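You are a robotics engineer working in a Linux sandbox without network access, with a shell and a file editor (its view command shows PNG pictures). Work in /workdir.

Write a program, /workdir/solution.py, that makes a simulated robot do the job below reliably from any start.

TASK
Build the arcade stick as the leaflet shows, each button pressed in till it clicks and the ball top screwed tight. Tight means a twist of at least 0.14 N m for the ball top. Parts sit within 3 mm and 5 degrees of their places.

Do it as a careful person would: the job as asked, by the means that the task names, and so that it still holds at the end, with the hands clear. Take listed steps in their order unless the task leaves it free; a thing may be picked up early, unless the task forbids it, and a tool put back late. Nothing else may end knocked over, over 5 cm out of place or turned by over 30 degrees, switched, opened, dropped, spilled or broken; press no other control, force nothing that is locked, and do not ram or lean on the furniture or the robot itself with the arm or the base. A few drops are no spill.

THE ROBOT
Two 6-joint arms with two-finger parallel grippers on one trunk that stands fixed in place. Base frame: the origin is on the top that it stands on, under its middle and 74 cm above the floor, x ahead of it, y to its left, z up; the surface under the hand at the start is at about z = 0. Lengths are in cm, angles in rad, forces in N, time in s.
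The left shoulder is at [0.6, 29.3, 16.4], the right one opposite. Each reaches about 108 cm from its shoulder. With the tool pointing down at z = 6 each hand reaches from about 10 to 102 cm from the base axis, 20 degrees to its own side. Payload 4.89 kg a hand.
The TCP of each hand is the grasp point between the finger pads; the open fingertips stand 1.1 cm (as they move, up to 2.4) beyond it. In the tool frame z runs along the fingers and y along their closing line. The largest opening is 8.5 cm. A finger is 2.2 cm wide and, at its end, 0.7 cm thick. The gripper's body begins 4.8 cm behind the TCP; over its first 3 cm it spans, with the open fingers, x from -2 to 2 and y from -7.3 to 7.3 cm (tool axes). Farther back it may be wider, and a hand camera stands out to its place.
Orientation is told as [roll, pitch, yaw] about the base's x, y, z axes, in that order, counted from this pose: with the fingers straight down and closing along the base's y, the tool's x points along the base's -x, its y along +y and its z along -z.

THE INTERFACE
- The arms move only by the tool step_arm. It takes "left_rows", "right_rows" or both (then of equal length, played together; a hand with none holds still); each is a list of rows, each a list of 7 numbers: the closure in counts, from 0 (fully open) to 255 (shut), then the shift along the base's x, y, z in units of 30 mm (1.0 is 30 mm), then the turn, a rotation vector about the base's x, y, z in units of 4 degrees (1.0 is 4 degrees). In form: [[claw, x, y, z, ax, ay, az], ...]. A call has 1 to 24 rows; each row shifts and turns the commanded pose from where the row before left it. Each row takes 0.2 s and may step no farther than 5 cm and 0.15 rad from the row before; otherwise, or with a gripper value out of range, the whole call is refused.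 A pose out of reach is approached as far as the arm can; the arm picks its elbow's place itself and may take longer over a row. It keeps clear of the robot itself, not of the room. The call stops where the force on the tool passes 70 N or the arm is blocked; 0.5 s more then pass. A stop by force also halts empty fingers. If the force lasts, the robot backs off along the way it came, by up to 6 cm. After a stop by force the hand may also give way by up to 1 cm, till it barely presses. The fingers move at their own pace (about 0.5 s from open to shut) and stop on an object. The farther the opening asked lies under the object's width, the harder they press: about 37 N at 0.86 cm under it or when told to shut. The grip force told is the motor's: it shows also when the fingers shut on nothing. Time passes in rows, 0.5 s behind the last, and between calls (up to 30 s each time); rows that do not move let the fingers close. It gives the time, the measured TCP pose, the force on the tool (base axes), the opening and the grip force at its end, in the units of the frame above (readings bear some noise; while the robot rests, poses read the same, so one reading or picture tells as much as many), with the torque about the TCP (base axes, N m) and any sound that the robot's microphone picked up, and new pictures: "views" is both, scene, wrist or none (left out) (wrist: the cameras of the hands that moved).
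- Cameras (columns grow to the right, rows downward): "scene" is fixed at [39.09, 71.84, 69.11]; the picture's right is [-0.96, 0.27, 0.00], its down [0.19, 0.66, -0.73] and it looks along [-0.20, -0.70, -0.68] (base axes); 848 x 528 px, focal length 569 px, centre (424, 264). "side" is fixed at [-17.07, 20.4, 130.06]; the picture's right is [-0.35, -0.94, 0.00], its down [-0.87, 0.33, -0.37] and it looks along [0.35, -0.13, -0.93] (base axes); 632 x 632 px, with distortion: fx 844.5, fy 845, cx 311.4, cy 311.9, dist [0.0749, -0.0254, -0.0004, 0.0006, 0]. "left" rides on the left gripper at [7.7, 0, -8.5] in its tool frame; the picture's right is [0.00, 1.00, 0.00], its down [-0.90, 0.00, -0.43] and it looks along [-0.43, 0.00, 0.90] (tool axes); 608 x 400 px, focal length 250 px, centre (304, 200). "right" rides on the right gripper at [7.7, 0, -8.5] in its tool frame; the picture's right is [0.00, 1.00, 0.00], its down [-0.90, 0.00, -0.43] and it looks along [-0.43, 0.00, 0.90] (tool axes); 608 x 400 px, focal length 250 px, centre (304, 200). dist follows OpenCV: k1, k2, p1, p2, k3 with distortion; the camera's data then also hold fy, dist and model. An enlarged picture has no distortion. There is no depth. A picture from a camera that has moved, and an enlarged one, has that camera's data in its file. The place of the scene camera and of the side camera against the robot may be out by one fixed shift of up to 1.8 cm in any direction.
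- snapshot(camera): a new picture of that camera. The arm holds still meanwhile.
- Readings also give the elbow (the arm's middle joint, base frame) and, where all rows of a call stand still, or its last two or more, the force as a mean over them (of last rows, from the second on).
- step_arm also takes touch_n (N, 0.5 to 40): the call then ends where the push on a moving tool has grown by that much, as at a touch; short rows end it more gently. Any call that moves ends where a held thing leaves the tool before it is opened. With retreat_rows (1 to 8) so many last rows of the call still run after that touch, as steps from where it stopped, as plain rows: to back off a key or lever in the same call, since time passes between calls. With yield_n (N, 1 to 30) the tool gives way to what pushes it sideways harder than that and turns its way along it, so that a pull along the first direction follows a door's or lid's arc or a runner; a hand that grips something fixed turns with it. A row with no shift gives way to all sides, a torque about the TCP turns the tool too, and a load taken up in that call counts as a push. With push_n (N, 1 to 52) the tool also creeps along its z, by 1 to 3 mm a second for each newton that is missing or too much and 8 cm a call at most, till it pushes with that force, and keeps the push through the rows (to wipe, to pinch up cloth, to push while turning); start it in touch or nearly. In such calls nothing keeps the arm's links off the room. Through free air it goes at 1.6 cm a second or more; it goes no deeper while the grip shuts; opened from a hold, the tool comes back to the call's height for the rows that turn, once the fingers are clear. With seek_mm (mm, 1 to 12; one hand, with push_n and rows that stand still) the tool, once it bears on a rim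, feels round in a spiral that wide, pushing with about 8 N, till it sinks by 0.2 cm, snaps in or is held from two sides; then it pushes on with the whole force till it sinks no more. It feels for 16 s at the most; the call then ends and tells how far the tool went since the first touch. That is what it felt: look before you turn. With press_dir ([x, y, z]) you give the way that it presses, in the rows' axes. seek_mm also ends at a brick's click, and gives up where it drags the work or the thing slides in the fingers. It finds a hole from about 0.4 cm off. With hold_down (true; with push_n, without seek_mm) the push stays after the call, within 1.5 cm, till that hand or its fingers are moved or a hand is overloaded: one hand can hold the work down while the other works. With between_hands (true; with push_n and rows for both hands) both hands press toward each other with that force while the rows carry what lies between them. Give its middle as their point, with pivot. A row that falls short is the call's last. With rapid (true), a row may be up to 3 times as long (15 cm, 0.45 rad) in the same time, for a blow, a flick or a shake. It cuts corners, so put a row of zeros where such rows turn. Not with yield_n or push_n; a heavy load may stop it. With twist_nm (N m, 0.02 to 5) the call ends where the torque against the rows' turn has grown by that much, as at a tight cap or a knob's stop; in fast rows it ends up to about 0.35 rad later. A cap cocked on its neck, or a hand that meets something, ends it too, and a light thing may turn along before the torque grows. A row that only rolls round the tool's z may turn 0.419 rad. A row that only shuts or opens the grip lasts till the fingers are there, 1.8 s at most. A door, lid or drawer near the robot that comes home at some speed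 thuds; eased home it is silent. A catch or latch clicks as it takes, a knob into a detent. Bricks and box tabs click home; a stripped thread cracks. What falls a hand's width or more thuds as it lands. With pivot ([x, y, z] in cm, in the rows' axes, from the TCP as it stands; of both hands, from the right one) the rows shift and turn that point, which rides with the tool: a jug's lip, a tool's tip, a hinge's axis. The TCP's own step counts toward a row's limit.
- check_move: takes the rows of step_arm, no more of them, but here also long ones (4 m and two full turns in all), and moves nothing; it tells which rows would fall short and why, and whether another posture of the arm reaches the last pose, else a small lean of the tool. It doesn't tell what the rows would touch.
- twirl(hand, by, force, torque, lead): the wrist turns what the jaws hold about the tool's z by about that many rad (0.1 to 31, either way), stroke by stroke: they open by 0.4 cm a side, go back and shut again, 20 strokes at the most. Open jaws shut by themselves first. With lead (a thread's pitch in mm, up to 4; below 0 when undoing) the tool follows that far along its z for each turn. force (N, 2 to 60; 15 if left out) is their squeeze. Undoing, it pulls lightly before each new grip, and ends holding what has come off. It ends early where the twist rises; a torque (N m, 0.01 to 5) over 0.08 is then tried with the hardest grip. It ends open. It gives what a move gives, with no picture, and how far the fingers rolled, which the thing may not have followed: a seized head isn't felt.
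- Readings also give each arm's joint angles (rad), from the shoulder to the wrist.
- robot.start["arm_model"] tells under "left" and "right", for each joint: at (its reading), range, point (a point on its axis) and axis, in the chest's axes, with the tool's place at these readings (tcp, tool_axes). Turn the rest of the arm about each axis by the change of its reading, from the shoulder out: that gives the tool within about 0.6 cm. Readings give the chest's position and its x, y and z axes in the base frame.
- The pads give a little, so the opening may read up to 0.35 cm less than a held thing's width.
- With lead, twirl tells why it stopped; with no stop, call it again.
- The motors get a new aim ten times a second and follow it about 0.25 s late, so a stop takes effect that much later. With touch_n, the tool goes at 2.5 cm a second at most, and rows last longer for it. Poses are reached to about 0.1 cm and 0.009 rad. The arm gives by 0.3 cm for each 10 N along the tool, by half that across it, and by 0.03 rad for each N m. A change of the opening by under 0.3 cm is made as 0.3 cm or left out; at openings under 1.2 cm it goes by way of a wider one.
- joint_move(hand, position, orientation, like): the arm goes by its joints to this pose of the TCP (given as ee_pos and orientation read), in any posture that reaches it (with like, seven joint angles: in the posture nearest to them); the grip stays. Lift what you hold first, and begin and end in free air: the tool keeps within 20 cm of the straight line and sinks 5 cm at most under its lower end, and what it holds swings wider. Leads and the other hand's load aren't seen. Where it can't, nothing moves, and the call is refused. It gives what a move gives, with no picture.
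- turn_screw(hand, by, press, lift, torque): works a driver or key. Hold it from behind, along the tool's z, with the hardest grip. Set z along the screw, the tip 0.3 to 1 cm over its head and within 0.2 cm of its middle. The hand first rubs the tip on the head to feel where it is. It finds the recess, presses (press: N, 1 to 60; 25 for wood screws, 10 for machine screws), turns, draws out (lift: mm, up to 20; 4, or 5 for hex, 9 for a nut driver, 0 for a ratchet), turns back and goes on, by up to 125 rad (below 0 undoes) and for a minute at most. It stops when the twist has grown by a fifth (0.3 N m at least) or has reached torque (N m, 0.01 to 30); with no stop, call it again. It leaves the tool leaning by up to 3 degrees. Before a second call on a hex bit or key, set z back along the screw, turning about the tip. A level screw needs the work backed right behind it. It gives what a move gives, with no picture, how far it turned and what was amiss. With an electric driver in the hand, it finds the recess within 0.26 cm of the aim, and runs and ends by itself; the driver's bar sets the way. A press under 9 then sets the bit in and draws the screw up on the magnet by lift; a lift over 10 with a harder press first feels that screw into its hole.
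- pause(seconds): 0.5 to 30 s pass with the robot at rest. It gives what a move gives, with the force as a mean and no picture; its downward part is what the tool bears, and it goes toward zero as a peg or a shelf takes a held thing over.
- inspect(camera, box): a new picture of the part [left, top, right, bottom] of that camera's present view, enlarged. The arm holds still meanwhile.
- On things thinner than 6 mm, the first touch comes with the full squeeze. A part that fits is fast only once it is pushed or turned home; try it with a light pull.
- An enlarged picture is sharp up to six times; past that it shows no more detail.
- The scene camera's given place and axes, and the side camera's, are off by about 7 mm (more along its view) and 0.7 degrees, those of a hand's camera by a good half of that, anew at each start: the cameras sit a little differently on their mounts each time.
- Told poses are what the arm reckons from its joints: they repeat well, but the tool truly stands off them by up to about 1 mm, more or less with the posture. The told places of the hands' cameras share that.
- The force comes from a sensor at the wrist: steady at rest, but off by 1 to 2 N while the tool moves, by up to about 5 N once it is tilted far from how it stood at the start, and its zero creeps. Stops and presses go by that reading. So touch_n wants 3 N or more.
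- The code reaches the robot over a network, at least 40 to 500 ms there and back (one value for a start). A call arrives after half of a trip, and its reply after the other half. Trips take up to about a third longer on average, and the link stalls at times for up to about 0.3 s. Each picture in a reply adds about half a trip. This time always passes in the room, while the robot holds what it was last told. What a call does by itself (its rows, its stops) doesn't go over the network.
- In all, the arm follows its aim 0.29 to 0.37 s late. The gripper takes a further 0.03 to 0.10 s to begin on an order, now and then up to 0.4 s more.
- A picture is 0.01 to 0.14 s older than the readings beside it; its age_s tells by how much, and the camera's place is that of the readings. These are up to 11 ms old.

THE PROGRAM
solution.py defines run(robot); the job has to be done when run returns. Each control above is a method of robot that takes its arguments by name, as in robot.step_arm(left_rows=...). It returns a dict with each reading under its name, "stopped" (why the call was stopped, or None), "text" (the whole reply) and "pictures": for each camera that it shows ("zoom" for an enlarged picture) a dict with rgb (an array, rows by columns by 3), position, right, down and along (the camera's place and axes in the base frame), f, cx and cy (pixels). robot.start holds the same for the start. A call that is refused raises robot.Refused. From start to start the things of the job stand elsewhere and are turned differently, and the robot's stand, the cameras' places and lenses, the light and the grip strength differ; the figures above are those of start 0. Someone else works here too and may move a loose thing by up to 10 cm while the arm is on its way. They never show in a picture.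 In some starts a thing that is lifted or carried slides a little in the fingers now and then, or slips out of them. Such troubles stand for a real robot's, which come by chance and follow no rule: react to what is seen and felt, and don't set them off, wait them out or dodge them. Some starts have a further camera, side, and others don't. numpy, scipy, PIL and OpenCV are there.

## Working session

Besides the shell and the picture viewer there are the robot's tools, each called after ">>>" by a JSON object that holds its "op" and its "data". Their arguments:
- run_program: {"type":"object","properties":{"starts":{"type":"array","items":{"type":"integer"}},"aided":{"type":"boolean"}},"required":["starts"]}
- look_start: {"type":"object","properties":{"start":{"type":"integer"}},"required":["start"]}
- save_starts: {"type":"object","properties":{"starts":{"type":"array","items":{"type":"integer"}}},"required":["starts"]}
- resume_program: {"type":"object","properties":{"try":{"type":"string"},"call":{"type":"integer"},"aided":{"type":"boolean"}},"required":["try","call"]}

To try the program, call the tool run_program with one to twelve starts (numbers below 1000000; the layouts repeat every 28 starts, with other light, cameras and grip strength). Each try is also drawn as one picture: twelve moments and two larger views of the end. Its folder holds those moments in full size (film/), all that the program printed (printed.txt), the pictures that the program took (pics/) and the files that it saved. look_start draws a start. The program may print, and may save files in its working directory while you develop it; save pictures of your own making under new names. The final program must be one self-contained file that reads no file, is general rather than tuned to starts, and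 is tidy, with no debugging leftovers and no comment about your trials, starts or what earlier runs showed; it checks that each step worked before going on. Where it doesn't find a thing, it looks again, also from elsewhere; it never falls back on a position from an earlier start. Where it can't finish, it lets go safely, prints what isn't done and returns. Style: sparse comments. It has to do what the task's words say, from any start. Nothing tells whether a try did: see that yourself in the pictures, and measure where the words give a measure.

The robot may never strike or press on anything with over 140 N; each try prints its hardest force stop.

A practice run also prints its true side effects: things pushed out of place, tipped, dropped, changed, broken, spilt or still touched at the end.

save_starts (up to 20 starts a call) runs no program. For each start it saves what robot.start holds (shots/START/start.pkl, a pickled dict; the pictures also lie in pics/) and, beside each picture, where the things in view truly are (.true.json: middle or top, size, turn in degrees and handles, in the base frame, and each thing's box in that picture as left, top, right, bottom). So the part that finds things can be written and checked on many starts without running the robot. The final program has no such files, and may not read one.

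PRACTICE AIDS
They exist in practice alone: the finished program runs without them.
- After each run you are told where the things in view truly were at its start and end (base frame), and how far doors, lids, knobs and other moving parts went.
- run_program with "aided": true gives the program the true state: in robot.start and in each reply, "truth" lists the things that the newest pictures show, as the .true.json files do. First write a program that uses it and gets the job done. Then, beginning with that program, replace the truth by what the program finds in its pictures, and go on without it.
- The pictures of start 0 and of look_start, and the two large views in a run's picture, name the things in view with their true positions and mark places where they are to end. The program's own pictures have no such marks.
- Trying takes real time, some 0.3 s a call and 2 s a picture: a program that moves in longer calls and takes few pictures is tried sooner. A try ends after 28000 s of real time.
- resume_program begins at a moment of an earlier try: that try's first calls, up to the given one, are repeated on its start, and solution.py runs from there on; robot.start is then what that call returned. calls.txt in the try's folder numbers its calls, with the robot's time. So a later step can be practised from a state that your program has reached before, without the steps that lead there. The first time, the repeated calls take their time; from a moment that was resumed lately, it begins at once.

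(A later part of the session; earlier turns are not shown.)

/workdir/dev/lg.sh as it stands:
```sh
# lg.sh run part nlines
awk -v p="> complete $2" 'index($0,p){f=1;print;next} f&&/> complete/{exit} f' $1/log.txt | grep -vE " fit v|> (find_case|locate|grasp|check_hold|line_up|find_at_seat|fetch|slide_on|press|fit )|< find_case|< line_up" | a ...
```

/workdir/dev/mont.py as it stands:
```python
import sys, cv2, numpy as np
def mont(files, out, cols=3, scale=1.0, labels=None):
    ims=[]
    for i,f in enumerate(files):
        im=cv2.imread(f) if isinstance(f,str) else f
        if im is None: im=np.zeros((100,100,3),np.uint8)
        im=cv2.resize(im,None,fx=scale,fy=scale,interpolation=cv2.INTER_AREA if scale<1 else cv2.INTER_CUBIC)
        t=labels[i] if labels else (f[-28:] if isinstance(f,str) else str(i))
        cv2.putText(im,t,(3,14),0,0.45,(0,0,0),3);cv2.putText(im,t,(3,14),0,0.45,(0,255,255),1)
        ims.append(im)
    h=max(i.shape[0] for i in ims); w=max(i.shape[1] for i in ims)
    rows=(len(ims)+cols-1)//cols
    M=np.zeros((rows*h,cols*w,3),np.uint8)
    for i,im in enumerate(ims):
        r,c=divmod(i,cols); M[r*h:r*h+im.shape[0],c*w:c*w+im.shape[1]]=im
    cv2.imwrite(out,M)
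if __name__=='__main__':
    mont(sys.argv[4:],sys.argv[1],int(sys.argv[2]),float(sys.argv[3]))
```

```bash
cd /workdir && cat dev/v2.py dev/dbg.py dev/drop.py dev/off.py
```

```text
def fit_case(view, pose, filled, slack, search=0.0):
    points, tangents = panel_edges(filled, 0.15)
    seated = [(b.shape, standing(b.place, SEAT_Z - PANEL_Z)) for b in BUTTONS if b in filled]

    def model(case):
        eye = case.into(view.eye)
        edges = [(points, tangents)] + [part_edges(shape, place, eye, 0.5) for shape, place in seated]
        local, along = joined(edges)
        seen = local[:, 2] > -0.1
        for shape, place in seated:
            seen &= ~behind(shape, place.into(local), place.into(eye), -0.01)
        return case.out(local[seen]), along[seen] @ case.axes.T

    return fit_edges(view, model, pose, slack, search)


def adjust_mount(shots, mount, case):
    """The camera's mount error and the case's pose that agree best with all shots, and the error left."""
    def misfit(values):
        guess = Pose(at(values[6:8], PANEL_Z), yawed(values[8]))
        errors = [values[:3] * 0.15, values[3:6] * 10]
        for view, fit in shots:
            local, pixels, normals, weight = fit.matches
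            view.remount(values[:6])
            offsets = ((view.project(guess.out(local)) - pixels) * normals).sum(1)
            errors.append(offsets * weight / view.scale(guess.origin))
        return np.concatenate(errors)

    best = least_squares(misfit, np.r_[mount, case.origin[:2], case.yaw], x_scale="jac")
    return best.x[:6], Pose(at(best.x[6:8], PANEL_Z), yawed(best.x[8])), np.sqrt(np.mean(best.fun ** 2))


class Chart:
    """A picture redrawn as a level plane seen from above; rows run along x, columns along y."""

    def __init__(self, view, z, density):
        corners = view.on_plane(np.array([[0, 0], [1, 0], [0, 1], [1, 1]]) * view.rgb.shape[1::-1], z)
        low = np.maximum(corners[:, :2].min(0), BENCH[0])
        high = np.maximum(np.minimum(corners[:, :2].max(0), BENCH[1]), low + 5)
        x, y = np.meshgrid(*(np.arange(a, b, 1 / density) for a, b in zip(low, high)), indexing="ij")
        self.points = np.dstack([x, y, np.full_like(x, z)])
        self.density = density
        finer = view.scale(view.on_plane(np.array(view.rgb.shape[1::-1]) / 2, z)) / density
        self.rgb = sample(cv2.GaussianBlur(view.rgb, (0, 0), max(0.3, 0.35 * finer)), view.project(self.points))
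        seen = view.sees(self.points.reshape(-1, 3)).reshape(x.shape)
        self.seen = cv2.erode(seen.astype(np.uint8), np.ones((3, 3), np.uint8)) > 0

    def field(self, spread):
        return cv2.GaussianBlur(edge_field(self.rgb, 0.8, 0.012)[0] * self.seen[..., None], (0, 0), spread)

    def match(self, field, points, tangents):
        """How well an outline about each point of the chart lies on the edges."""
        cells = np.round(points[:, :2] * self.density).astype(int)
        half = np.abs(cells).max()
        stencil = np.zeros((2 * half + 1, 2 * half + 1, 2), np.float32)
        np.add.at(stencil, tuple((cells + half).T), doubled(tangents[:, :2] * [1, -1]) / len(points))
        return sum(cv2.filter2D(field[..., k], -1, stencil[..., k], borderType=cv2.BORDER_CONSTANT) for k in (0, 1))

    def mean(self, image, radius):
        half = int(np.ceil(radius * self.density))
        disc = (np.hypot(*np.mgrid[-half:half + 1, -half:half + 1]) <= radius * self.density).astype(np.float32)
        return cv2.filter2D(image.astype(np.float32), -1, disc / disc.sum())

    def peaks(self, score, least, count):
        score, found = np.where(self.seen, score, -1.0), []
        while len(found) < count and score.max() > least:
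            point = self.points[np.unravel_index(score.argmax(), score.shape)]
            found.append((float(score.max()), point))
            score[np.linalg.norm(self.points - point, axis=2) < 2.2] = -1
        return found


def search_case(view, filled):
    chart = Chart(view, PANEL_Z, 4)
    field = chart.field(0.9)
    points, tangents = panel_edges((), 0.25)
    guesses = []
    for angle in np.radians(np.arange(0, 360, 4)):
        axes = yawed(angle)
        score = chart.match(field, points @ axes.T, tangents @ axes.T)
        guesses.append((score.max(), Pose(chart.points[np.unravel_index(score.argmax(), score.shape)], axes)))
    guesses.sort(key=lambda guess: -guess[0])
    fits = [fit_case(view, pose, filled, [0.5, 0.5, 0.4, 0.005, 0.005, 0.04], 0.4) for _, pose in guesses[:4]]
    return max(fits, key=lambda fit: fit.quality * min(fit.count, 300))


def colour_share(rgb, part):
    """How clearly each pixel has the part's colour, from 0 to 1."""
    hue, saturation, value = np.moveaxis(cv2.cvtColor(rgb.astype(np.float32) / 255, cv2.COLOR_RGB2HSV), -1, 0)
    if part.hue is None:
        return 1.0 * ((saturation < 0.24) | (value < 0.2))
    near = np.abs((hue - part.hue + 180) % 360 - 180) < (11 if part.hue < 200 else 20)
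    return near * (value > 0.08) * np.clip((saturation - (0.2 if part.hue > 100 else 0.3)) / 0.2, 0, 1)


def over_case(view, case, points):
    """Which points lie on the panel as the camera sees them."""
    local = case.into(view.on_plane(view.project(points), PANEL_Z))
    return (np.abs(local[..., :2]) < CASE_HALF).all(-1)


def spot(view, part, case, z, count=4):
    """Likely places of a part's middle, with their scores, the best first."""
    shape, radius = part.shape, part.shape.width / 2
    chart = Chart(view, z + (1.2 if shape is WASHER else 0.7 * shape.height), 8)
    chart.seen &= (over_case(view, case, chart.points) == (z >= PANEL_Z)) & (chart.points[..., 0] < LEAFLET_X + 1)
    colour = colour_share(chart.rgb, part) * chart.seen
    if shape is WASHER:
        field = chart.field(0.8)
        outer, inner = (chart.match(field, *circle((0, 0, 0), r, 0.1)) for r in (radius, 0.7))
        return chart.peaks((0.7 * outer + 0.3 * inner) * chart.mean(colour, radius), 0.15, count)
    if part.hue is None:
        light = (chart.rgb.max(2) if shape is SLEEVE else chart.rgb.min(2)).astype(np.uint8)
        ratio = (light + 8.0) / (cv2.medianBlur(light, 41 if shape is SLEEVE else 61) + 8.0)
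        colour = colour * np.clip((0.85 - ratio) / 0.35 if shape is SLEEVE else (ratio - 1.05) / 0.3, 0, 1)
    core, near, far = (chart.mean(colour, r) for r in (0.8 * radius, radius + 1, radius + 2))
    around = (far * (radius + 2) ** 2 - near * (radius + 1) ** 2) / (2 * radius + 3)
    return chart.peaks(core - 2 * around + 0.2 * near, 0.2, count)


def has_colour(view, part, pose):
    shape = part.shape
    inside = [circle(z * UP, 0.3 * shape.width, 0.2) for z in (0.5 * shape.height, 0.85 * shape.height)]
    pixels = view.project(pose.out(joined(inside)[0]))
    return colour_share(sample(view.rgb, pixels[None]), part).mean() > 0.35


def least_quality(part):
    """The share of a part's edges that must show; those of a white one wash out in bright light."""
    return 0.35 if part.shape is SMALL and part.hue is None else 0.48


def hiding(floor):
    """The height under which a part on that floor can't be seen: it may have sunk into a hole of the panel."""
    return floor - (0.1 if floor == PANEL_Z else 2.0)


def fit_standing(view, shape, middle, floor):
    """The best fit of an upright part that is seen about that point: on the floor, its peg or in a hole."""
    heights = [floor] + [floor + 1.2] * (shape is WASHER) + [SEAT_Z] * (floor == PANEL_Z and shape in (SMALL, LARGE))
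    poses = [standing(view.on_plane(view.project(middle), z + 0.6 * shape.height), z) for z in heights]
    fits = [fit_part(view, shape, pose, [1, 1, 0.3, 0, 0, 0], 1.2, floor=hiding(floor)) for pose in poses]
    return max(fits, key=lambda fit: fit.quality)


def fit_fallen(view, shape, middle, floor):
    """The best fit of a part that is seen about that point and may lie or lean in any way."""
    poses = []
    for axes in all_leans(80)[:80 if shape in (SMALL, LARGE) else 44]:
        z = floor + rest_height(shape, Pose(middle, axes).tilt)
        poses.append(posed(shape, view.on_plane(view.project(middle), z), axes))
    for search in (1.0, 0.3):
        fits = [fit_part(view, shape, pose, [1, 1, 0.3, 0.3, 0.3, 0.3], search, floor=hiding(floor)) for pose in poses]
        fits.sort(key=lambda fit: -fit.quality * min(fit.count, 120))
        poses = [fit.pose for fit in fits[:10]]
    return fits[0]


def fit_all_round(views, shape, pose, floor):
    """Fits a pose to pictures from several sides in turn; the worst picture doesn't count for its quality."""
    slack = [0.3, 0.3, 0.02] + [0.1 * (shape is not BALL)] * 3
    for search in (0.6, 0.0, 0.0):
        qualities = []
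        for view in views:
            fit = fit_part(view, shape, pose, slack, search, view.camera.axes, hiding(floor))
            pose = fit.pose if fit.quality > 0.3 else pose
            qualities.append(fit.quality)
    return Fit(pose, float(np.mean(sorted(qualities)[1:])))


def find_hole(view, middle):
    """The way from the ball's middle to its hole, if the picture shows that as a dark, sharp-edged spot."""
    poses = [posed(BALL, middle, axes) for axes in all_leans(2000) if -axes[:, 2] @ unit(view.eye - middle) > 0.45]
    inside, around = (sample(view.rgb[..., 0], view.project([pose.out(circle(0 * UP, r, 1)[0]) for pose in poses]))
                      for r in (0.17, 0.5))
    contrast = np.percentile(around, 25, axis=1) - inside.mean(1)
    rim, along = circle(0 * UP, 0.33, 0.04)
    fits = [fit_edges(view, lambda pose: (pose.out(rim), along @ pose.axes.T), poses[k], [0.2, 0.2, 0, 0, 0, 0],
                      frame=poses[k].axes) for k in np.argsort(-contrast)[:12] if contrast[k] > 5]
    fit = max(fits, key=lambda f: f.quality, default=Fit(poses[0]))
    return unit(fit.pose.origin - middle) if fit.quality > 0.6 else None


# ---- practice only
import functools, time as _time, pickle as _pickle
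np.set_printoptions(precision=2, suppress=True, linewidth=200)
_log = open("log.txt", "w")
_state = {"depth": 0, "pic": 0, "truth": {}, "t": 0, "call": 0}
def _say(*a):
    _log.write("%3d %4.0f " % (_state["call"], _state["t"]) + " " * _state["depth"] + " ".join(str(x) for x in a) + "\n"); _log.flush()
def _fmt(x):
    if isinstance(x, Pose): return "P(%s ax%s yaw%.1f)" % (x.origin, x.axes[:, 2].round(3).tolist(), np.degrees(x.yaw))
    if isinstance(x, Fit): return "%s q%.2f n%d" % (_fmt(x.pose), x.quality, x.count)
    if isinstance(x, Part): return x.name
    if isinstance(x, Shape): return "w%.1f" % x.width
    if isinstance(x, View): return "v%d" % getattr(x, "n", -1)
    if isinstance(x, Hand): return x.side
    if isinstance(x, (tuple, list)): return "(" + ", ".join(_fmt(y) for y in x) + ")"
    if isinstance(x, float): return "%.2f" % x
    return str(x)
class _Robot:
    def __init__(s, r): s._r = r; s.start = r.start; s.Refused = r.Refused
    def __getattr__(s, k):
        f = getattr(s._r, k)
        def call(**kw):
            o = f(**kw); _state["call"] += 1; _state["t"] = o.get("t", _state["t"])
            for t in o.get("truth", []) or []: _state["truth"][t["name"]] = t
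            if k in ("inspect", "snapshot"): return o
            if k == "step_arm" and kw.get("right_rows", kw.get("left_rows"))[0][0] == 255: _state["tw"] = o[("right" if "right_rows" in kw else "left") + "_torque"][2]
            if k == "check_move":
                if "fall short" in o["text"] and _state.get("lastcheck") != _state["call"] - 1: _say("check", o["text"][30:130])
                _state["lastcheck"] = _state["call"]
                return o
            extra = [l[:260] for l in o["text"].split("\n") if not l.startswith(("left_", "right_", "chest", "t:", "left joints", "right joints", "head pan"))]
            extra = [l.split(";")[0].replace("the force on the tool changed by as much as was asked", "touch") if l.startswith("stopped in") else l for l in extra]
            side = kw.get("hand") or ("left" if "left_rows" in kw else "right")
            opts = {a: b for a, b in kw.items() if not a.endswith("_rows")}
            if (extra or opts) and side + "_ee_pos" in o: _say(k, opts, o[side + "_ee_pos"], "F", o[side + "_force"], "w", o[side + "_width"], "g", o[side + "_gripper_force"], extra)
            elif extra: _say(k, extra)
            return o
        return call
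def _wrap(cls, name, after=None):
    f = getattr(cls, name)
    @functools.wraps(f)
    def g(s, *a, **k):
        _say(">", name, *[_fmt(x) for x in a if isinstance(x, (Part, Hand))]); _state["depth"] += 1
        try: r = f(s, *a, **k)
        except Setback as e:
            _say("SETBACK", e); raise
        finally: _state["depth"] -= 1
        if r is not None or after: _say("<", name, _fmt(r), after(s, *a) if after else "")
        return r
    setattr(cls, name, g)
def _tr(s, p=None, *a):
    t = _state["truth"].get(p.name if isinstance(p, Part) else "arcade stick case")
    return "TRUE %s tilt %s z%s yaw %s" % (t["centre"], t["tilt"], t["foot_top_z"], t["yaw"]) if t else ""
for _n, _f in list(vars(Builder).items()):
    if callable(_f) and _n not in ("__init__", "other", "use", "identify", "follow_case", "seat", "floor", "room", "grips", "placings", "choose", "scan", "resembles", "search"):
        _wrap(Builder, _n, {"calibrate": lambda s: "%s %s %s" % (s.hand.mount * [1, 1, 1, 100, 100, 100], _fmt(s.case), _tr(s)), "locate": _tr, "grasp": lambda s, p, q: _fmt(s.hand.held), "check_hold": lambda s: _fmt(s.hand.held) + _tr(s, s.hand.load), "fit": _tr, "set_down": lambda s: _fmt(list(s.places.values())[-1]), "examine": _tr, "find_at_seat": _tr, "screw": lambda s: "twist %.2f" % _state.get("tw", 0)}.get(_n))
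_look = Hand.look
def _look2(s, *a, **k):
    v = _look(s, *a, **k); _state["pic"] += 1; v.n = _state["pic"]; v.drawn = 0
    cv2.imwrite("v%03d.png" % v.n, v.rgb[..., ::-1])
    _pickle.dump(dict(f=v.f, centre=v.centre, told=(v.told.origin, v.told.axes), mount=s.mount, tool=(v.tool.origin, v.tool.axes), opening=v.opening, truth=dict(_state["truth"]), call=_state["call"], extra=_state.get("extra")), open("v%03d.pkl" % v.n, "wb"))
    return v
Hand.look = _look2
_fit_edges = fit_edges
def fit_edges(view, model, pose, slack, search=0.0, *a, **k):
    r = _fit_edges(view, model, pose, slack, search, *a, **k)
    if not _state.get("quiet"): _say("fit", _fmt(view), _fmt(r), "d", r.pose.origin - pose.origin)
    return r
def _hush(f):
    def g(*a, **k):
        _state["quiet"] = _state.get("quiet", 0) + 1
        try: r = f(*a, **k)
        finally: _state["quiet"] -= 1
        _say(" fit", _fmt(a[0]), f.__name__, _fmt(r)); return r
    return g
fit_fallen, fit_all_round, find_hole = _hush(fit_fallen), _hush(fit_all_round), _hush(find_hole)
_choose = Builder.choose
def _choose2(s, part, options, opening, wanted):
    r = _choose(s, part, options, opening, wanted)
    if r: _say("choose", r[0], "rpy", Rotation.from_matrix(r[1]).as_euler("xyz"), "room %.2f" % s.room(Pose(r[0], r[1] @ TOOL_DOWN).out(hand_points(opening)), part), "wrist z %.0f" % s.hand.wrist(r[0], r[1])[:, 2].min())
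    return r
Builder.choose = _choose2
_run = run
def run(robot):
    _run(_Robot(robot))

# ---- practice only: let parts go in the air, to rehearse the recovery
_PLAN = %PLAN%
_rng = np.random.default_rng(%SEED%)
_slide = Builder.slide_on
def _slide2(s, part):
    left = _PLAN.get(part.name)
    if left:
        where, pitch = left.pop(0)
        h = s.hand
        if where == "panel":
            h.go(h.bring(s.case.out([-3.5, 3.5, 4.6])))
        elif where == "hole":
            s.line_up(part)
        elif where == "mat":
            h.go(h.bring(np.array([17.0, s.case.origin[1] + 20 * np.sign(h.aim[1] - s.case.origin[1]), 9.8])))
        elif isinstance(where, int):
            h.go(h.bring(s.seat(PARTS[where], 9.8).origin)); h.go(h.bring(s.seat(PARTS[where], 6.6).origin))
        if pitch:
            h.go(h.aim + [0, 0, 1.5], h.lean @ leaning(0, pitch))
        h.load = None
        if where == "way":
            d = unit(s.seat(part).origin[:2] - h.aim[:2]) * 4 / 3
            h.set_opening(h.opening + 1.5); h.play([[h.claw, d[0], d[1], 0, 0, 0, 0]] * 3); h.resync()
        h.grip(h.opening + 1.5); h.stay(5)
        raise Slip("let go of the %s" % part.name)
    return _slide(s, part)
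Builder.slide_on = _slide2
def _build(s):
    s.use(s.hands[0]); s.survey()
    for part in PARTS:
        if part.name in _PLAN:
            try: s.complete(part)
            except Setback as e: print(e); s.clear()
Builder.build = _build
import re,glob,pickle,collections,json,sys
exec(open('/workdir/dev/v1.py').read()); exec(open('/workdir/dev/v2.py').read())
sys.path.insert(0,'/workdir/dev'); from mont import mont
np.set_printoptions(precision=2,suppress=True,linewidth=170)
PN={p.name:p for p in PARTS}
def load(d,n):
    p=pickle.load(open('%s/v%03d.pkl'%(d,n),'rb')); A=p['told'][1]
    pic=dict(rgb=cv2.imread('%s/v%03d.png'%(d,n))[...,::-1].copy(),f=p['f'],cx=p['centre'][0]+.5,cy=p['centre'][1]+.5,position=p['told'][0],right=A[:,0],down=A[:,1],along=A[:,2])
    v=View(pic,p['mount'],Pose(*p['tool']),p['opening']); v.truth=p['truth']; v.n=n; v.extra=p.get('extra')
    return v
def vec(s): return np.array(s.replace(',',' ').split(),float)
def draw(view,edges=None,fit=None,sc=1.0,im=None,col=(0,0,255)):
    if im is None:
        im=cv2.resize(view.rgb[...,::-1],None,fx=sc,fy=sc,interpolation=cv2.INTER_CUBIC)
    if edges is not None:
        for u in view.outline(*edges,False)[1]: cv2.circle(im,tuple(np.round((u+.5)*sc-.5).astype(int).tolist()),1,col,-1)
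    if fit is not None and fit.matches is not None:
        for u,w in zip(view.project(fit.pose.out(fit.matches[0])),fit.matches[3]): cv2.circle(im,tuple(np.round((u+.5)*sc-.5).astype(int).tolist()),1,(0,255,0) if w>0.4 else (255,0,255),-1)
    return im
def holds(pattern):
    for d in sorted(glob.glob(pattern)):
        L=open(d+'/log.txt').read().split('\n'); part=None
        for i,l in enumerate(L):
            if '> fit ' in l: part=PN[l.split('> fit ')[1]]
            if '< check_hold' in l:
                m=re.search(r'fit v(\d+) P\(\[(.*?)\] .* d \[(.*)\]',L[i-1])
                yield d,part,int(m.group(1)),vec(m.group(2))-vec(m.group(3))
```

```bash
cd /workdir && W=200 sh dev/lg.sh runs/022_start45 "dust" 40
```

```text
366 546 > complete dust washer
369 549 < locate P([24.84 32.85 1.68] ax[-0.0, -0.0, 1.0] yaw-0.0) TRUE [25.0, 32.8, 1.7] tilt 0 z[1.6, 1.8] yaw -90.0
370 549 choose [24.84 32.85 3.64] rpy [ 0. 0. -0.6] room 0.62 wrist z 28
375 557 {'touch_n': 5.0} [24.77, 32.83, 3.6] F [0.3, -1.0, 0.5] w 4.68 g 0.0 []
376 558 < grasp None P([-0.04 0. 1.97] ax[0.0, -0.002, -1.0] yaw145.4)
380 564 SETBACK let go of the dust washer
385 570 < find_at_seat None TRUE [18.1, 28.1, 0.1] tilt 0 z[0.0, 0.2] yaw -90.0
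392 572 > examine dust washer
395 583 {} [17.01, 32.1, 13.02] F [0.5, -0.4, -0.1] w 8.51 g 0.0 ['right hand out of reach, approached as far as the arm can: row 3 (row 3: the arm would meet the other arm; short by 0.4 cm and 0.122 
397 584 {} [17.01, 32.09, 13.0] F [0.4, -0.6, -0.3] w 8.51 g 0.1 ['right hand out of reach, approached as far as the arm can: row 1 (row 1: the arm would meet the other arm; short by 0.5 cm and 0.14 r
399 585 {} [17.01, 32.09, 13.01] F [0.6, -0.7, -0.1] w 8.51 g 0.2 ['right hand out of reach, approached as far as the arm can: row 1 (row 1: the arm would meet the other arm; short by 0.3 cm and 0.14 
400 586 {} [17.01, 32.09, 13.01] F [0.6, -0.8, -0.1] w 8.51 g 0.0 ['right hand out of reach, approached as far as the arm can: row 1 (row 1: the arm would meet the other arm; short by 0.3 cm and 0.14 
401 586 fit (v161, v162, v163, v164) fit_all_round P([17.87 28.25 0.32] ax[0.008, -0.033, 0.999] yaw0.0) q0.95 n0
401 586 fit (v161, v162, v163, v164) fit_all_round P([17.89 28.19 0.22] ax[0.004, -0.021, 1.0] yaw-153.3) q0.96 n0
401 586 fit (v161, v162, v163, v164) fit_all_round P([17.89 28.2 0.23] ax[0.006, -0.023, 1.0] yaw68.7) q0.96 n0
401 586 fit (v161, v162, v163, v164) fit_all_round P([17.88 28.22 0.27] ax[0.006, -0.026, 1.0] yaw37.0) q0.97 n0
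401 586 fit (v161, v162, v163, v164) fit_all_round P([17.89 28.2 0.23] ax[0.004, -0.023, 1.0] yaw-16.7) q0.97 n0
401 586 < examine P([17.88 28.21 0.27] ax[0.0, 0.0, 1.0] yaw-77.5) TRUE [18.1, 28.1, 0.1] tilt 0 z[0.0, 0.2] yaw -90.0
409 596 < locate P([17.88 28.21 0.27] ax[0.0, 0.0, 1.0] yaw-77.5) TRUE [18.1, 28.1, 0.1] tilt 0 z[0.0, 0.2] yaw -90.0
410 596 check ow 5, 6, 7, 8 (row 5: the arm would meet the other arm; short by 5.8 cm and 0.0 rad; no clear postur
420 596 choose [17.88 28.21 2.43] rpy [0. 0. 1.4] room 0.63 wrist z 27
425 608 {'touch_n': 5.0} [17.96, 28.11, 3.13] F [-0.4, -0.9, 1.8] w 4.73 g 0.3 ['touch']
425 608 SETBACK the fingers met something beside the dust washer
430 615 < find_at_seat None TRUE [18.1, 28.1, 0.1] tilt 0 z[0.0, 0.2] yaw -90.0
437 618 > examine dust washer
440 628 {} [17.12, 32.12, 13.05] F [0.2, -0.4, 0.7] w 8.51 g 0.1 ['right hand out of reach, approached as far as the arm can: row 3 (row 3: the arm would meet the other arm; short by 0.5 cm and 0.14 r
442 629 {} [17.12, 32.12, 13.04] F [0.2, -0.4, 0.7] w 8.51 g 0.0 ['right hand out of reach, approached as far as the arm can: row 1 (row 1: the arm would meet the other arm; short by 0.5 cm and 0.14 r
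444 630 {} [17.12, 32.12, 13.04] F [0.1, -0.6, 0.8] w 8.51 g 0.1 ['right hand out of reach, approached as far as the arm can: row 1 (row 1: the arm would meet the other arm; short by 0.3 cm and 0.14 r
445 631 {} [17.12, 32.12, 13.04] F [0.1, -0.5, 0.6] w 8.51 g 0.1 ['right hand out of reach, approached as far as the arm can: row 1 (row 1: the arm would meet the other arm; short by 0.3 cm and 0.14 r
446 631 fit (v180, v181, v182, v183) fit_all_round P([17.87 28.2 0.29] ax[0.006, -0.025, 1.0] yaw0.0) q0.96 n0
446 631 fit (v180, v181, v182, v183) fit_all_round P([17.88 28.16 0.23] ax[0.003, -0.019, 1.0] yaw68.7) q0.96 n0
446 631 fit (v180, v181, v182, v183) fit_all_round P([17.88 28.17 0.24] ax[0.003, -0.021, 1.0] yaw-16.6) q0.96 n0
446 631 fit (v180, v181, v182, v183) fit_all_round P([17.88 28.17 0.24] ax[0.003, -0.02, 1.0] yaw68.6) q0.96 n0
446 631 < examine P([17.87 28.19 0.29] ax[0.0, 0.0, 1.0] yaw-77.3) TRUE [18.1, 28.1, 0.1] tilt 0 z[0.0, 0.2] yaw -90.0
446 631 < locate P([17.87 28.19 0.29] ax[0.0, 0.0, 1.0] yaw-77.3) TRUE [18.1, 28.1, 0.1] tilt 0 z[0.0, 0.2] yaw -90.0
447 631 check ow 1, 2, 3, 4, 5, 6, 7, 8, 9 (row 1: the arm would meet the other arm; short by 2.0 cm and 0.576 rad
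463 631 choose [18.21 28.05 2.63] rpy [ 0. 0.2 -0.4] room 2.16 wrist z 26
469 647 {'touch_n': 5.0} [18.23, 27.92, 2.55] F [-0.1, -0.6, 0.7] w 4.65 g 0.0 []
471 650 SETBACK the grip missed the dust washer
476 657 < find_at_seat None TRUE [18.1, 28.2, 0.1] tilt 0 z[0.0, 0.2] yaw -91.0
```

```bash
cd /workdir && W=200 sh dev/lg.sh runs/022_start58 "dust" 36
```

```text
615 762 > complete dust washer
622 764 > examine dust washer
630 785 fit (v217, v218, v219, v220) fit_all_round P([31.48 24.72 1.85] ax[0.018, 0.904, -0.427] yaw-93.5) q0.19 n0
630 785 fit (v217, v218, v219, v220) fit_all_round P([31.89 25.34 2.34] ax[-0.022, -0.873, 0.488] yaw-93.1) q0.29 n0
630 785 fit (v217, v218, v219, v220) fit_all_round P([29.78 23.79 2.3 ] ax[0.04, 0.998, -0.056] yaw-95.9) q0.25 n0
630 785 fit (v217, v218, v219, v220) fit_all_round P([31.82 22.74 1.94] ax[-0.001, 0.882, 0.472] yaw76.7) q0.20 n0
630 785 fit (v217, v218, v219, v220) fit_all_round P([31.83 23.53 2.33] ax[-0.087, 0.993, 0.085] yaw99.6) q0.24 n0
630 785 < examine None TRUE [24.3, 30.5, 1.1] tilt 21 z[0.1, 2.1] yaw -130.0
630 785 > examine dust washer
639 808 fit (v221, v222, v223, v224) fit_all_round P([24.42 30.55 1.03] ax[-0.114, -0.352, 0.929] yaw-153.7) q0.73 n0
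639 808 fit (v221, v222, v223, v224) fit_all_round P([24.42 30.55 1.03] ax[-0.114, -0.352, 0.929] yaw-132.1) q0.73 n0
639 808 fit (v221, v222, v223, v224) fit_all_round P([24.42 30.55 1.03] ax[-0.114, -0.353, 0.929] yaw-84.1) q0.73 n0
639 808 fit (v221, v222, v223, v224) fit_all_round P([24.42 30.55 1.03] ax[-0.114, -0.353, 0.929] yaw-96.6) q0.72 n0
639 808 fit (v221, v222, v223, v224) fit_all_round P([24.42 30.55 1.02] ax[-0.114, -0.352, 0.929] yaw-101.8) q0.73 n0
639 808 < examine P([24.42 30.55 1.02] ax[-0.114, -0.352, 0.929] yaw-108.0) TRUE [24.3, 30.5, 1.1] tilt 21 z[0.1, 2.1] yaw -130.0
648 819 < locate P([24.42 30.55 1.02] ax[-0.114, -0.352, 0.929] yaw-108.0) TRUE [24.3, 30.5, 1.1] tilt 21 z[0.1, 2.1] yaw -130.0
649 819 check ow 2, 3, 4, 5, 6, 7, 8, 9, 10 (row 2: joint 3 at its end (1 is at the shoulder); short by 0.2 cm and
650 819 choose [24.41 30.51 2.98] rpy [ 0. 0. -1.88] room -0.23 wrist z 27
653 830 {'touch_n': 5.0} [24.45, 30.54, 4.75] F [0.4, -0.2, 0.5] w 4.63 g 0.1 ['touch']
653 830 SETBACK the fingers met something beside the dust washer
658 838 < find_at_seat None TRUE [24.3, 30.5, 1.1] tilt 21 z[0.1, 2.1] yaw -130.0
665 841 > examine dust washer
673 861 fit (v240, v241, v242, v243) fit_all_round P([21.11 26.92 2.15] ax[-0.995, 0.026, -0.094] yaw-7.4) q0.59 n0
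673 861 fit (v240, v241, v242, v243) fit_all_round P([22.95 25.68 2.32] ax[-0.024, -0.842, 0.539] yaw-92.8) q0.27 n0
673 861 fit (v240, v241, v242, v243) fit_all_round P([20.05 28.51 2.3 ] ax[0.921, -0.043, 0.387] yaw-8.9) q0.22 n0
673 861 fit (v240, v241, v242, v243) fit_all_round P([20.91 26.35 1.99] ax[0.995, -0.025, 0.094] yaw-22.1) q0.56 n0
673 861 fit (v240, v241, v242, v243) fit_all_round P([22.28 26.63 2.4 ] ax[-0.897, 0.024, 0.442] yaw-179.0) q0.38 n0
673 861 < examine P([21.11 26.92 2.15] ax[-0.995, 0.026, -0.094] yaw-1.5) TRUE [24.3, 30.5, 1.1] tilt 21 z[0.1, 2.1] yaw -130.0
682 873 < locate P([21.11 26.92 2.15] ax[-0.995, 0.026, -0.094] yaw-1.5) TRUE [24.3, 30.5, 1.1] tilt 21 z[0.1, 2.1] yaw -130.0
683 873 check ow 2, 3, 4, 5, 6, 7, 8 (row 2: the arm would meet the other arm; short by 1.4 cm and 0.017 rad; anot
685 873 choose [20.73 26.93 3.99] rpy [-0. -0.15 -0.03] room 1.57 wrist z 27
688 882 {'touch_n': 5.0} [20.71, 26.96, 3.98] F [0.9, -0.4, 1.1] w 4.63 g 0.1 []
690 885 SETBACK the grip missed the dust washer
695 892 < find_at_seat None TRUE [24.3, 30.5, 1.1] tilt 21 z[0.1, 2.1] yaw -130.0
702 894 > examine dust washer
703 906 {} [20.4, 37.78, 13.31] F [0.5, -0.5, 0.4] w 8.52 g 0.0 ['right hand out of reach, approached as far as the arm can: row 10 (row 10: the arm would meet the other arm; short by 1.0 cm and 0.122
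```

```bash
cd /workdir && W=150 sh dev/lg.sh runs/022_start45 "ball" 200 | grep -v "fit (v" | grep -v "out of reach, app" | head -70
```

```text
755 873 > complete ball top
756 876 {} [27.98, 27.63, 16.05] F [0.3, -1.3, 0.2] w 3.56 g 0.1 ['stops so far: 1, the hardest at 70 N']
758 876 < locate P([24.94 27.63 0.55] ax[0.0, 0.0, 1.0] yaw-0.0) TRUE [25.0, 27.6, 2.3] tilt 0 z[0.7, 4.0] yaw -90.0
759 876 choose [24.94 27.63 3.55] rpy [0. 0. 0.6] room 1.00 wrist z 28
760 878 {} [24.96, 27.68, 14.94] F [0.1, -0.9, 0.5] w 4.37 g 0.1 ['stops so far: 1, the hardest at 70 N']
761 880 {} [24.88, 27.62, 8.81] F [0.3, -1.0, 0.5] w 4.37 g 0.0 ['stops so far: 1, the hardest at 70 N']
763 881 {} [25.02, 27.61, 8.2] F [0.4, -1.4, 0.3] w 4.37 g 0.1 ['stops so far: 1, the hardest at 70 N']
764 883 {'touch_n': 5.0} [24.99, 27.6, 3.64] F [0.1, -1.1, 0.1] w 4.37 g 0.2 ['stops so far: 1, the hardest at 70 N']
765 884 {} [24.98, 27.6, 3.64] F [-0.3, -0.2, 0.7] w 3.39 g 19.4 ['stops so far: 1, the hardest at 70 N']
765 884 < grasp None P([-0.02 0. 3.04] ax[0.002, -0.001, -1.0] yaw-145.4)
766 886 {} [24.99, 27.59, 12.88] F [0.3, -1.5, -0.8] w 3.39 g 18.7 ['stops so far: 1, the hardest at 70 N']
767 888 {} [22.19, 15.96, 12.83] F [0.5, -0.4, 1.1] w 4.84 g 0.0 ['stops so far: 1, the hardest at 70 N']
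768 889 {} [22.19, 15.97, 12.84] F [0.7, -0.6, 0.6] w 6.36 g 0.1 ['stops so far: 1, the hardest at 70 N']
769 890 {} [22.19, 15.98, 12.84] F [0.5, -0.7, 0.7] w 6.36 g 0.0 ['stops so far: 1, the hardest at 70 N']
769 890 SETBACK let go of the ball top
770 892 {} [22.21, 15.97, 15.02] F [0.0, -1.0, -0.6] w 8.51 g 0.1 ['stops so far: 1, the hardest at 70 N']
771 893 {} [24.73, 7.1, 25.99] F [0.1, -0.3, -0.1] w 8.51 g 0.1 ['stops so far: 1, the hardest at 70 N']
773 896 {} [22.78, 0.56, 15.0] F [0.0, -0.5, 0.0] w 8.51 g 0.1 ['stops so far: 1, the hardest at 70 N']
774 896 < find_at_seat None TRUE [31.0, 28.9, 2.1] tilt 149 z[-0.5, 4.6] yaw -87.0
775 898 {} [25.99, 15.98, 16.04] F [0.3, -0.9, 0.1] w 8.51 g 0.1 ['stops so far: 1, the hardest at 70 N']
780 898 > examine ball top
781 902 {} [27.94, 36.98, 13.09] F [0.5, -0.8, 0.2] w 8.51 g 0.0 ['stops so far: 1, the hardest at 70 N']
783 905 {} [19.29, 28.76, 13.0] F [0.6, -0.9, -0.1] w 8.51 g 0.0 ['stops so far: 1, the hardest at 70 N']
785 908 {} [28.93, 17.37, 12.96] F [-0.3, -1.1, -0.1] w 8.51 g 0.1 ['stops so far: 1, the hardest at 70 N']
787 911 {} [36.92, 24.96, 12.92] F [-0.1, -1.2, 0.2] w 8.51 g 0.1 ['stops so far: 1, the hardest at 70 N']
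788 911 < examine P([31.7 29.27 3.61] ax[-0.47, -0.193, -0.862] yaw22.3) TRUE [31.0, 28.9, 2.1] tilt 149 z[-0.5, 4.6] yaw -87.0
789 913 {} [36.93, 24.99, 15.0] F [0.7, -1.4, 0.1] w 8.51 g 0.0 ['stops so far: 1, the hardest at 70 N']
790 918 {} [35.1, 29.17, 16.02] F [-0.1, -1.3, 0.2] w 8.51 g 0.1 ['stops so far: 1, the hardest at 70 N']
796 918 < locate P([31.7 29.27 3.61] ax[-0.47, -0.193, -0.862] yaw22.3) TRUE [31.0, 28.9, 2.1] tilt 149 z[-0.5, 4.6] yaw -87.0
797 918 choose [30.39 28.73 3.5 ] rpy [ 0. -0.45 0.39] room 1.29 wrist z 22
798 923 {} [30.31, 28.65, 15.08] F [2.8, -0.5, 0.6] w 4.37 g 0.1 ['stops so far: 1, the hardest at 70 N']
799 924 {} [30.39, 28.78, 8.79] F [2.2, -1.4, 1.4] w 4.37 g 0.2 ['stops so far: 1, the hardest at 70 N']
800 927 {'touch_n': 5.0} [30.42, 28.73, 3.52] F [2.3, -1.1, 1.0] w 4.37 g 0.0 ['stops so far: 1, the hardest at 70 N']
801 928 {} [30.41, 28.73, 3.52] F [2.3, -1.0, 1.1] w 3.44 g 19.3 ['stops so far: 1, the hardest at 70 N']
801 928 < grasp None P([-1.3 -0. 0.52] ax[0.831, 0.0, 0.556] yaw179.3)
802 930 {} [30.4, 28.7, 12.53] F [2.5, -0.9, 0.3] w 3.44 g 19.6 ['stops so far: 1, the hardest at 70 N']
802 930 > set_down
803 931 {} [30.38, 28.72, 14.96] F [2.2, -0.7, 0.8] w 3.44 g 19.4 ['stops so far: 1, the hardest at 70 N']
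804 931 choose [24.84 0.19 7.43] rpy [-0. 1.2 -1.05] room 0.25 wrist z 16
805 937 {} [24.92, 0.2, 15.0] F [3.8, 1.3, 0.1] w 3.44 g 19.2 ['stops so far: 1, the hardest at 70 N']
806 938 {} [24.88, 0.22, 9.43] F [4.0, 0.6, -0.4] w 3.44 g 19.6 ['stops so far: 1, the hardest at 70 N']
807 944 {'touch_n': 5.0} [24.9, 0.27, 7.31] F [3.2, 0.8, 0.8] w 3.44 g 19.6 ['stops so far: 1, the hardest at 70 N', 'touch']
808 945 {} [24.82, 0.19, 7.28] F [3.3, 0.4, 0.2] w 4.2 g 0.1 ['stops so far: 1, the hardest at 70 N']
809 946 {} [24.84, 0.16, 15.01] F [3.5, 0.6, -0.2] w 4.2 g 0.1 ['stops so far: 1, the hardest at 70 N']
809 946 < set_down None P([24.89 0.28 5.91] ax[-0.409, 0.709, 0.574] yaw119.5)
810 951 {} [28.96, 0.2, 16.04] F [0.3, -0.7, 0.7] w 4.2 g 0.0 ['stops so far: 1, the hardest at 70 N']
814 951 > examine ball top
815 955 {} [22.9, 8.28, 13.02] F [0.8, -0.8, 0.8] w 8.51 g 0.0 ['stops so far: 1, the hardest at 70 N']
817 958 {} [17.23, 1.6, 13.01] F [0.3, -0.5, 0.6] w 8.51 g 0.1 ['stops so far: 1, the hardest at 70 N']
819 961 {} [22.91, -5.22, 12.98] F [0.5, -0.9, 0.2] w 8.51 g 0.0 ['stops so far: 1, the hardest at 70 N']
821 964 {} [30.52, -0.66, 13.0] F [0.2, -0.8, 0.7] w 8.51 g 0.1 ['stops so far: 1, the hardest at 70 N']
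822 964 < examine P([24.17 1.6 5.38] ax[0.0, 0.0, 1.0] yaw0.0) TRUE [24.2, 1.5, 6.9] tilt 56 z[4.1, 9.6] yaw -138.0
822 964 < locate P([24.17 1.6 5.38] ax[0.0, 0.0, 1.0] yaw0.0) TRUE [24.2, 1.5, 6.9] tilt 56 z[4.1, 9.6] yaw -138.0
823 964 choose [24.17 1.6 8.38] rpy [0. 0. 0.] room 0.89 wrist z 33
824 966 {} [30.49, -0.67, 14.98] F [0.3, -1.4, 0.1] w 4.4 g 0.1 ['stops so far: 1, the hardest at 70 N']
825 971 {} [24.11, 1.47, 15.03] F [0.2, -0.9, 0.2] w 4.4 g 0.2 ['stops so far: 1, the hardest at 70 N']
826 972 {} [24.18, 1.58, 11.92] F [0.2, -0.6, 0.3] w 4.4 g 0.2 ['stops so far: 1, the hardest at 70 N']
828 973 {} [24.01, 1.52, 11.24] F [0.1, -0.6, 0.4] w 4.4 g 0.1 ['stops so far: 1, the hardest at 70 N']
829 975 {'touch_n': 5.0} [24.0, 1.5, 8.36] F [0.3, -0.9, 0.6] w 4.4 g 0.2 ['stops so far: 1, the hardest at 70 N']
830 976 {} [24.0, 1.49, 8.35] F [0.4, -0.5, 0.5] w 3.39 g 19.6 ['stops so far: 1, the hardest at 70 N']
830 976 < grasp None P([-0.05 0. 3.04] ax[0.001, -0.003, -1.0] yaw179.9)
831 978 {} [23.99, 1.49, 12.71] F [0.1, -0.4, -0.4] w 3.39 g 20.1 ['stops so far: 1, the hardest at 70 N']
832 978 choose [18.6 0.55 10.64] rpy [0. 0. 0.] room 1.52 wrist z 35
833 979 {} [24.0, 1.48, 12.81] F [0.3, -0.5, 0.0] w 3.39 g 19.9 ['stops so far: 1, the hardest at 70 N']
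834 980 {} [20.12, 0.55, 12.88] F [0.3, -1.5, 0.5] w 3.39 g 19.8 ['stops so far: 1, the hardest at 70 N']
835 980 < check_hold None P([-0.04 -0.04 3.06] ax[0.002, -0.006, -1.0] yaw179.9)TRUE [20.3, 0.5, 11.4] tilt 58 z[8.6, 14.2] yaw -139.0
837 981 {} [18.6, 0.67, 12.27] F [0.5, -0.7, -0.2] w 3.39 g 19.8 ['stops so far: 1, the hardest at 70 N']
838 982 {} [18.58, 0.64, 12.04] F [-0.2, -1.0, -0.1] w 3.39 g 19.5 ['stops so far: 1, the hardest at 70 N']
839 984 {'touch_n': 5.0} [18.63, 0.58, 11.68] F [0.6, -0.5, 1.6] w 3.39 g 19.8 ['stops so far: 1, the hardest at 70 N', 'touch']
840 984 choose [18.59 0.6 10.66] rpy [0. 0. 0.] room 1.48 wrist z 35
```

```bash
cd /workdir && ls runs/022_start58 | grep -v "^v[0-9]" ; ls runs/022_start58/film; cd runs/022_start58 && python3 ../../dev/mont.py /workdir/view/m.png 3 0.8 v001.png v006.png v007.png v221.png v222.png v223.png
```

```text
calls.txt
film
film.png
log.txt
pics
printed.txt
solution.py
00_0s.png
01_52s.png
02_101s.png
03_175s.png
04_283s.png
05_441s.png
06_610s.png
07_845s.png
08_1046s.png
09_1290s.png
10_1519s.png
11_1835s.png
```

View /workdir/view/m.png

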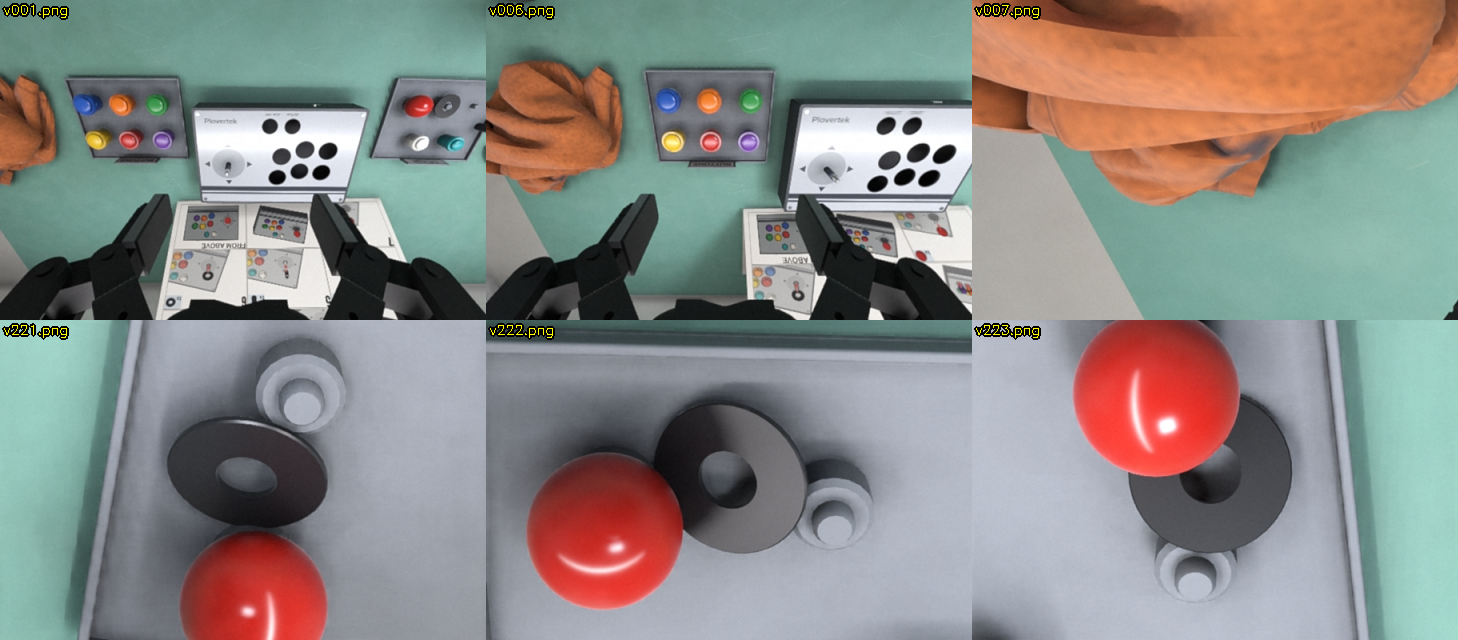

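```bash
cd /workdir && sed -i "s/if not l.startswith((\"left_\", /if not l.startswith((\"stops so far\", \"left_\", /" dev/dbg.py && grep -n "70 N" runs/022_start45/log.txt | head -2 | cut -c1-400; grep -n -B14 -m1 "70 N" runs/022_start45/log.txt | grep -v " fit " | cut -c1-230
```

```text
768:704  824     step_arm {} [18.86, 28.61, 2.75] F [-1.7, -0.3, -0.7] w 3.0 g 0.1 ['stops so far: 1, the hardest at 70 N', 'stopped in row 1 (right hand): the force on the tool passed its limit at 70 N (the readings are from after the stop)']
769:705  826     step_arm {} [18.85, 28.61, 2.74] F [-2.0, -0.1, -1.0] w 3.81 g 0.1 ['stops so far: 1, the hardest at 70 N']
761-663  804     < examine P([17.87 28.28  0.24] ax[0.0, 0.0, 1.0] yaw-79.4) TRUE [18.1, 28.2, 0.1] tilt 0 z[0.0, 0.2] yaw -91.0
762-663  804    < locate P([17.87 28.28  0.24] ax[0.0, 0.0, 1.0] yaw-79.4) TRUE [18.1, 28.2, 0.1] tilt 0 z[0.0, 0.2] yaw -91.0
763-663  804    > grasp dust washer
764-664  804     check ow 1, 2, 3, 4, 5, 6, 7, 8, 9 (row 1: the arm would meet the other arm; short by 2.1 cm and 0.803 rad
765-697  804     choose [18.84 28.69  2.63] rpy [-0.   0.6  0.4] room 0.50 wrist z 23
767-703  823     step_arm {'touch_n': 5.0} [18.84, 28.55, 2.69] F [-1.9, -0.1, -1.5] w 4.68 g 0.0 []
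768:704  824     step_arm {} [18.86, 28.61, 2.75] F [-1.7, -0.3, -0.7] w 3.0 g 0.1 ['stops so far: 1, the hardest at 70 N', 'stopped in row 1 (right hand): the force on the tool passed its limit at 70 N (the readings are from afte
```

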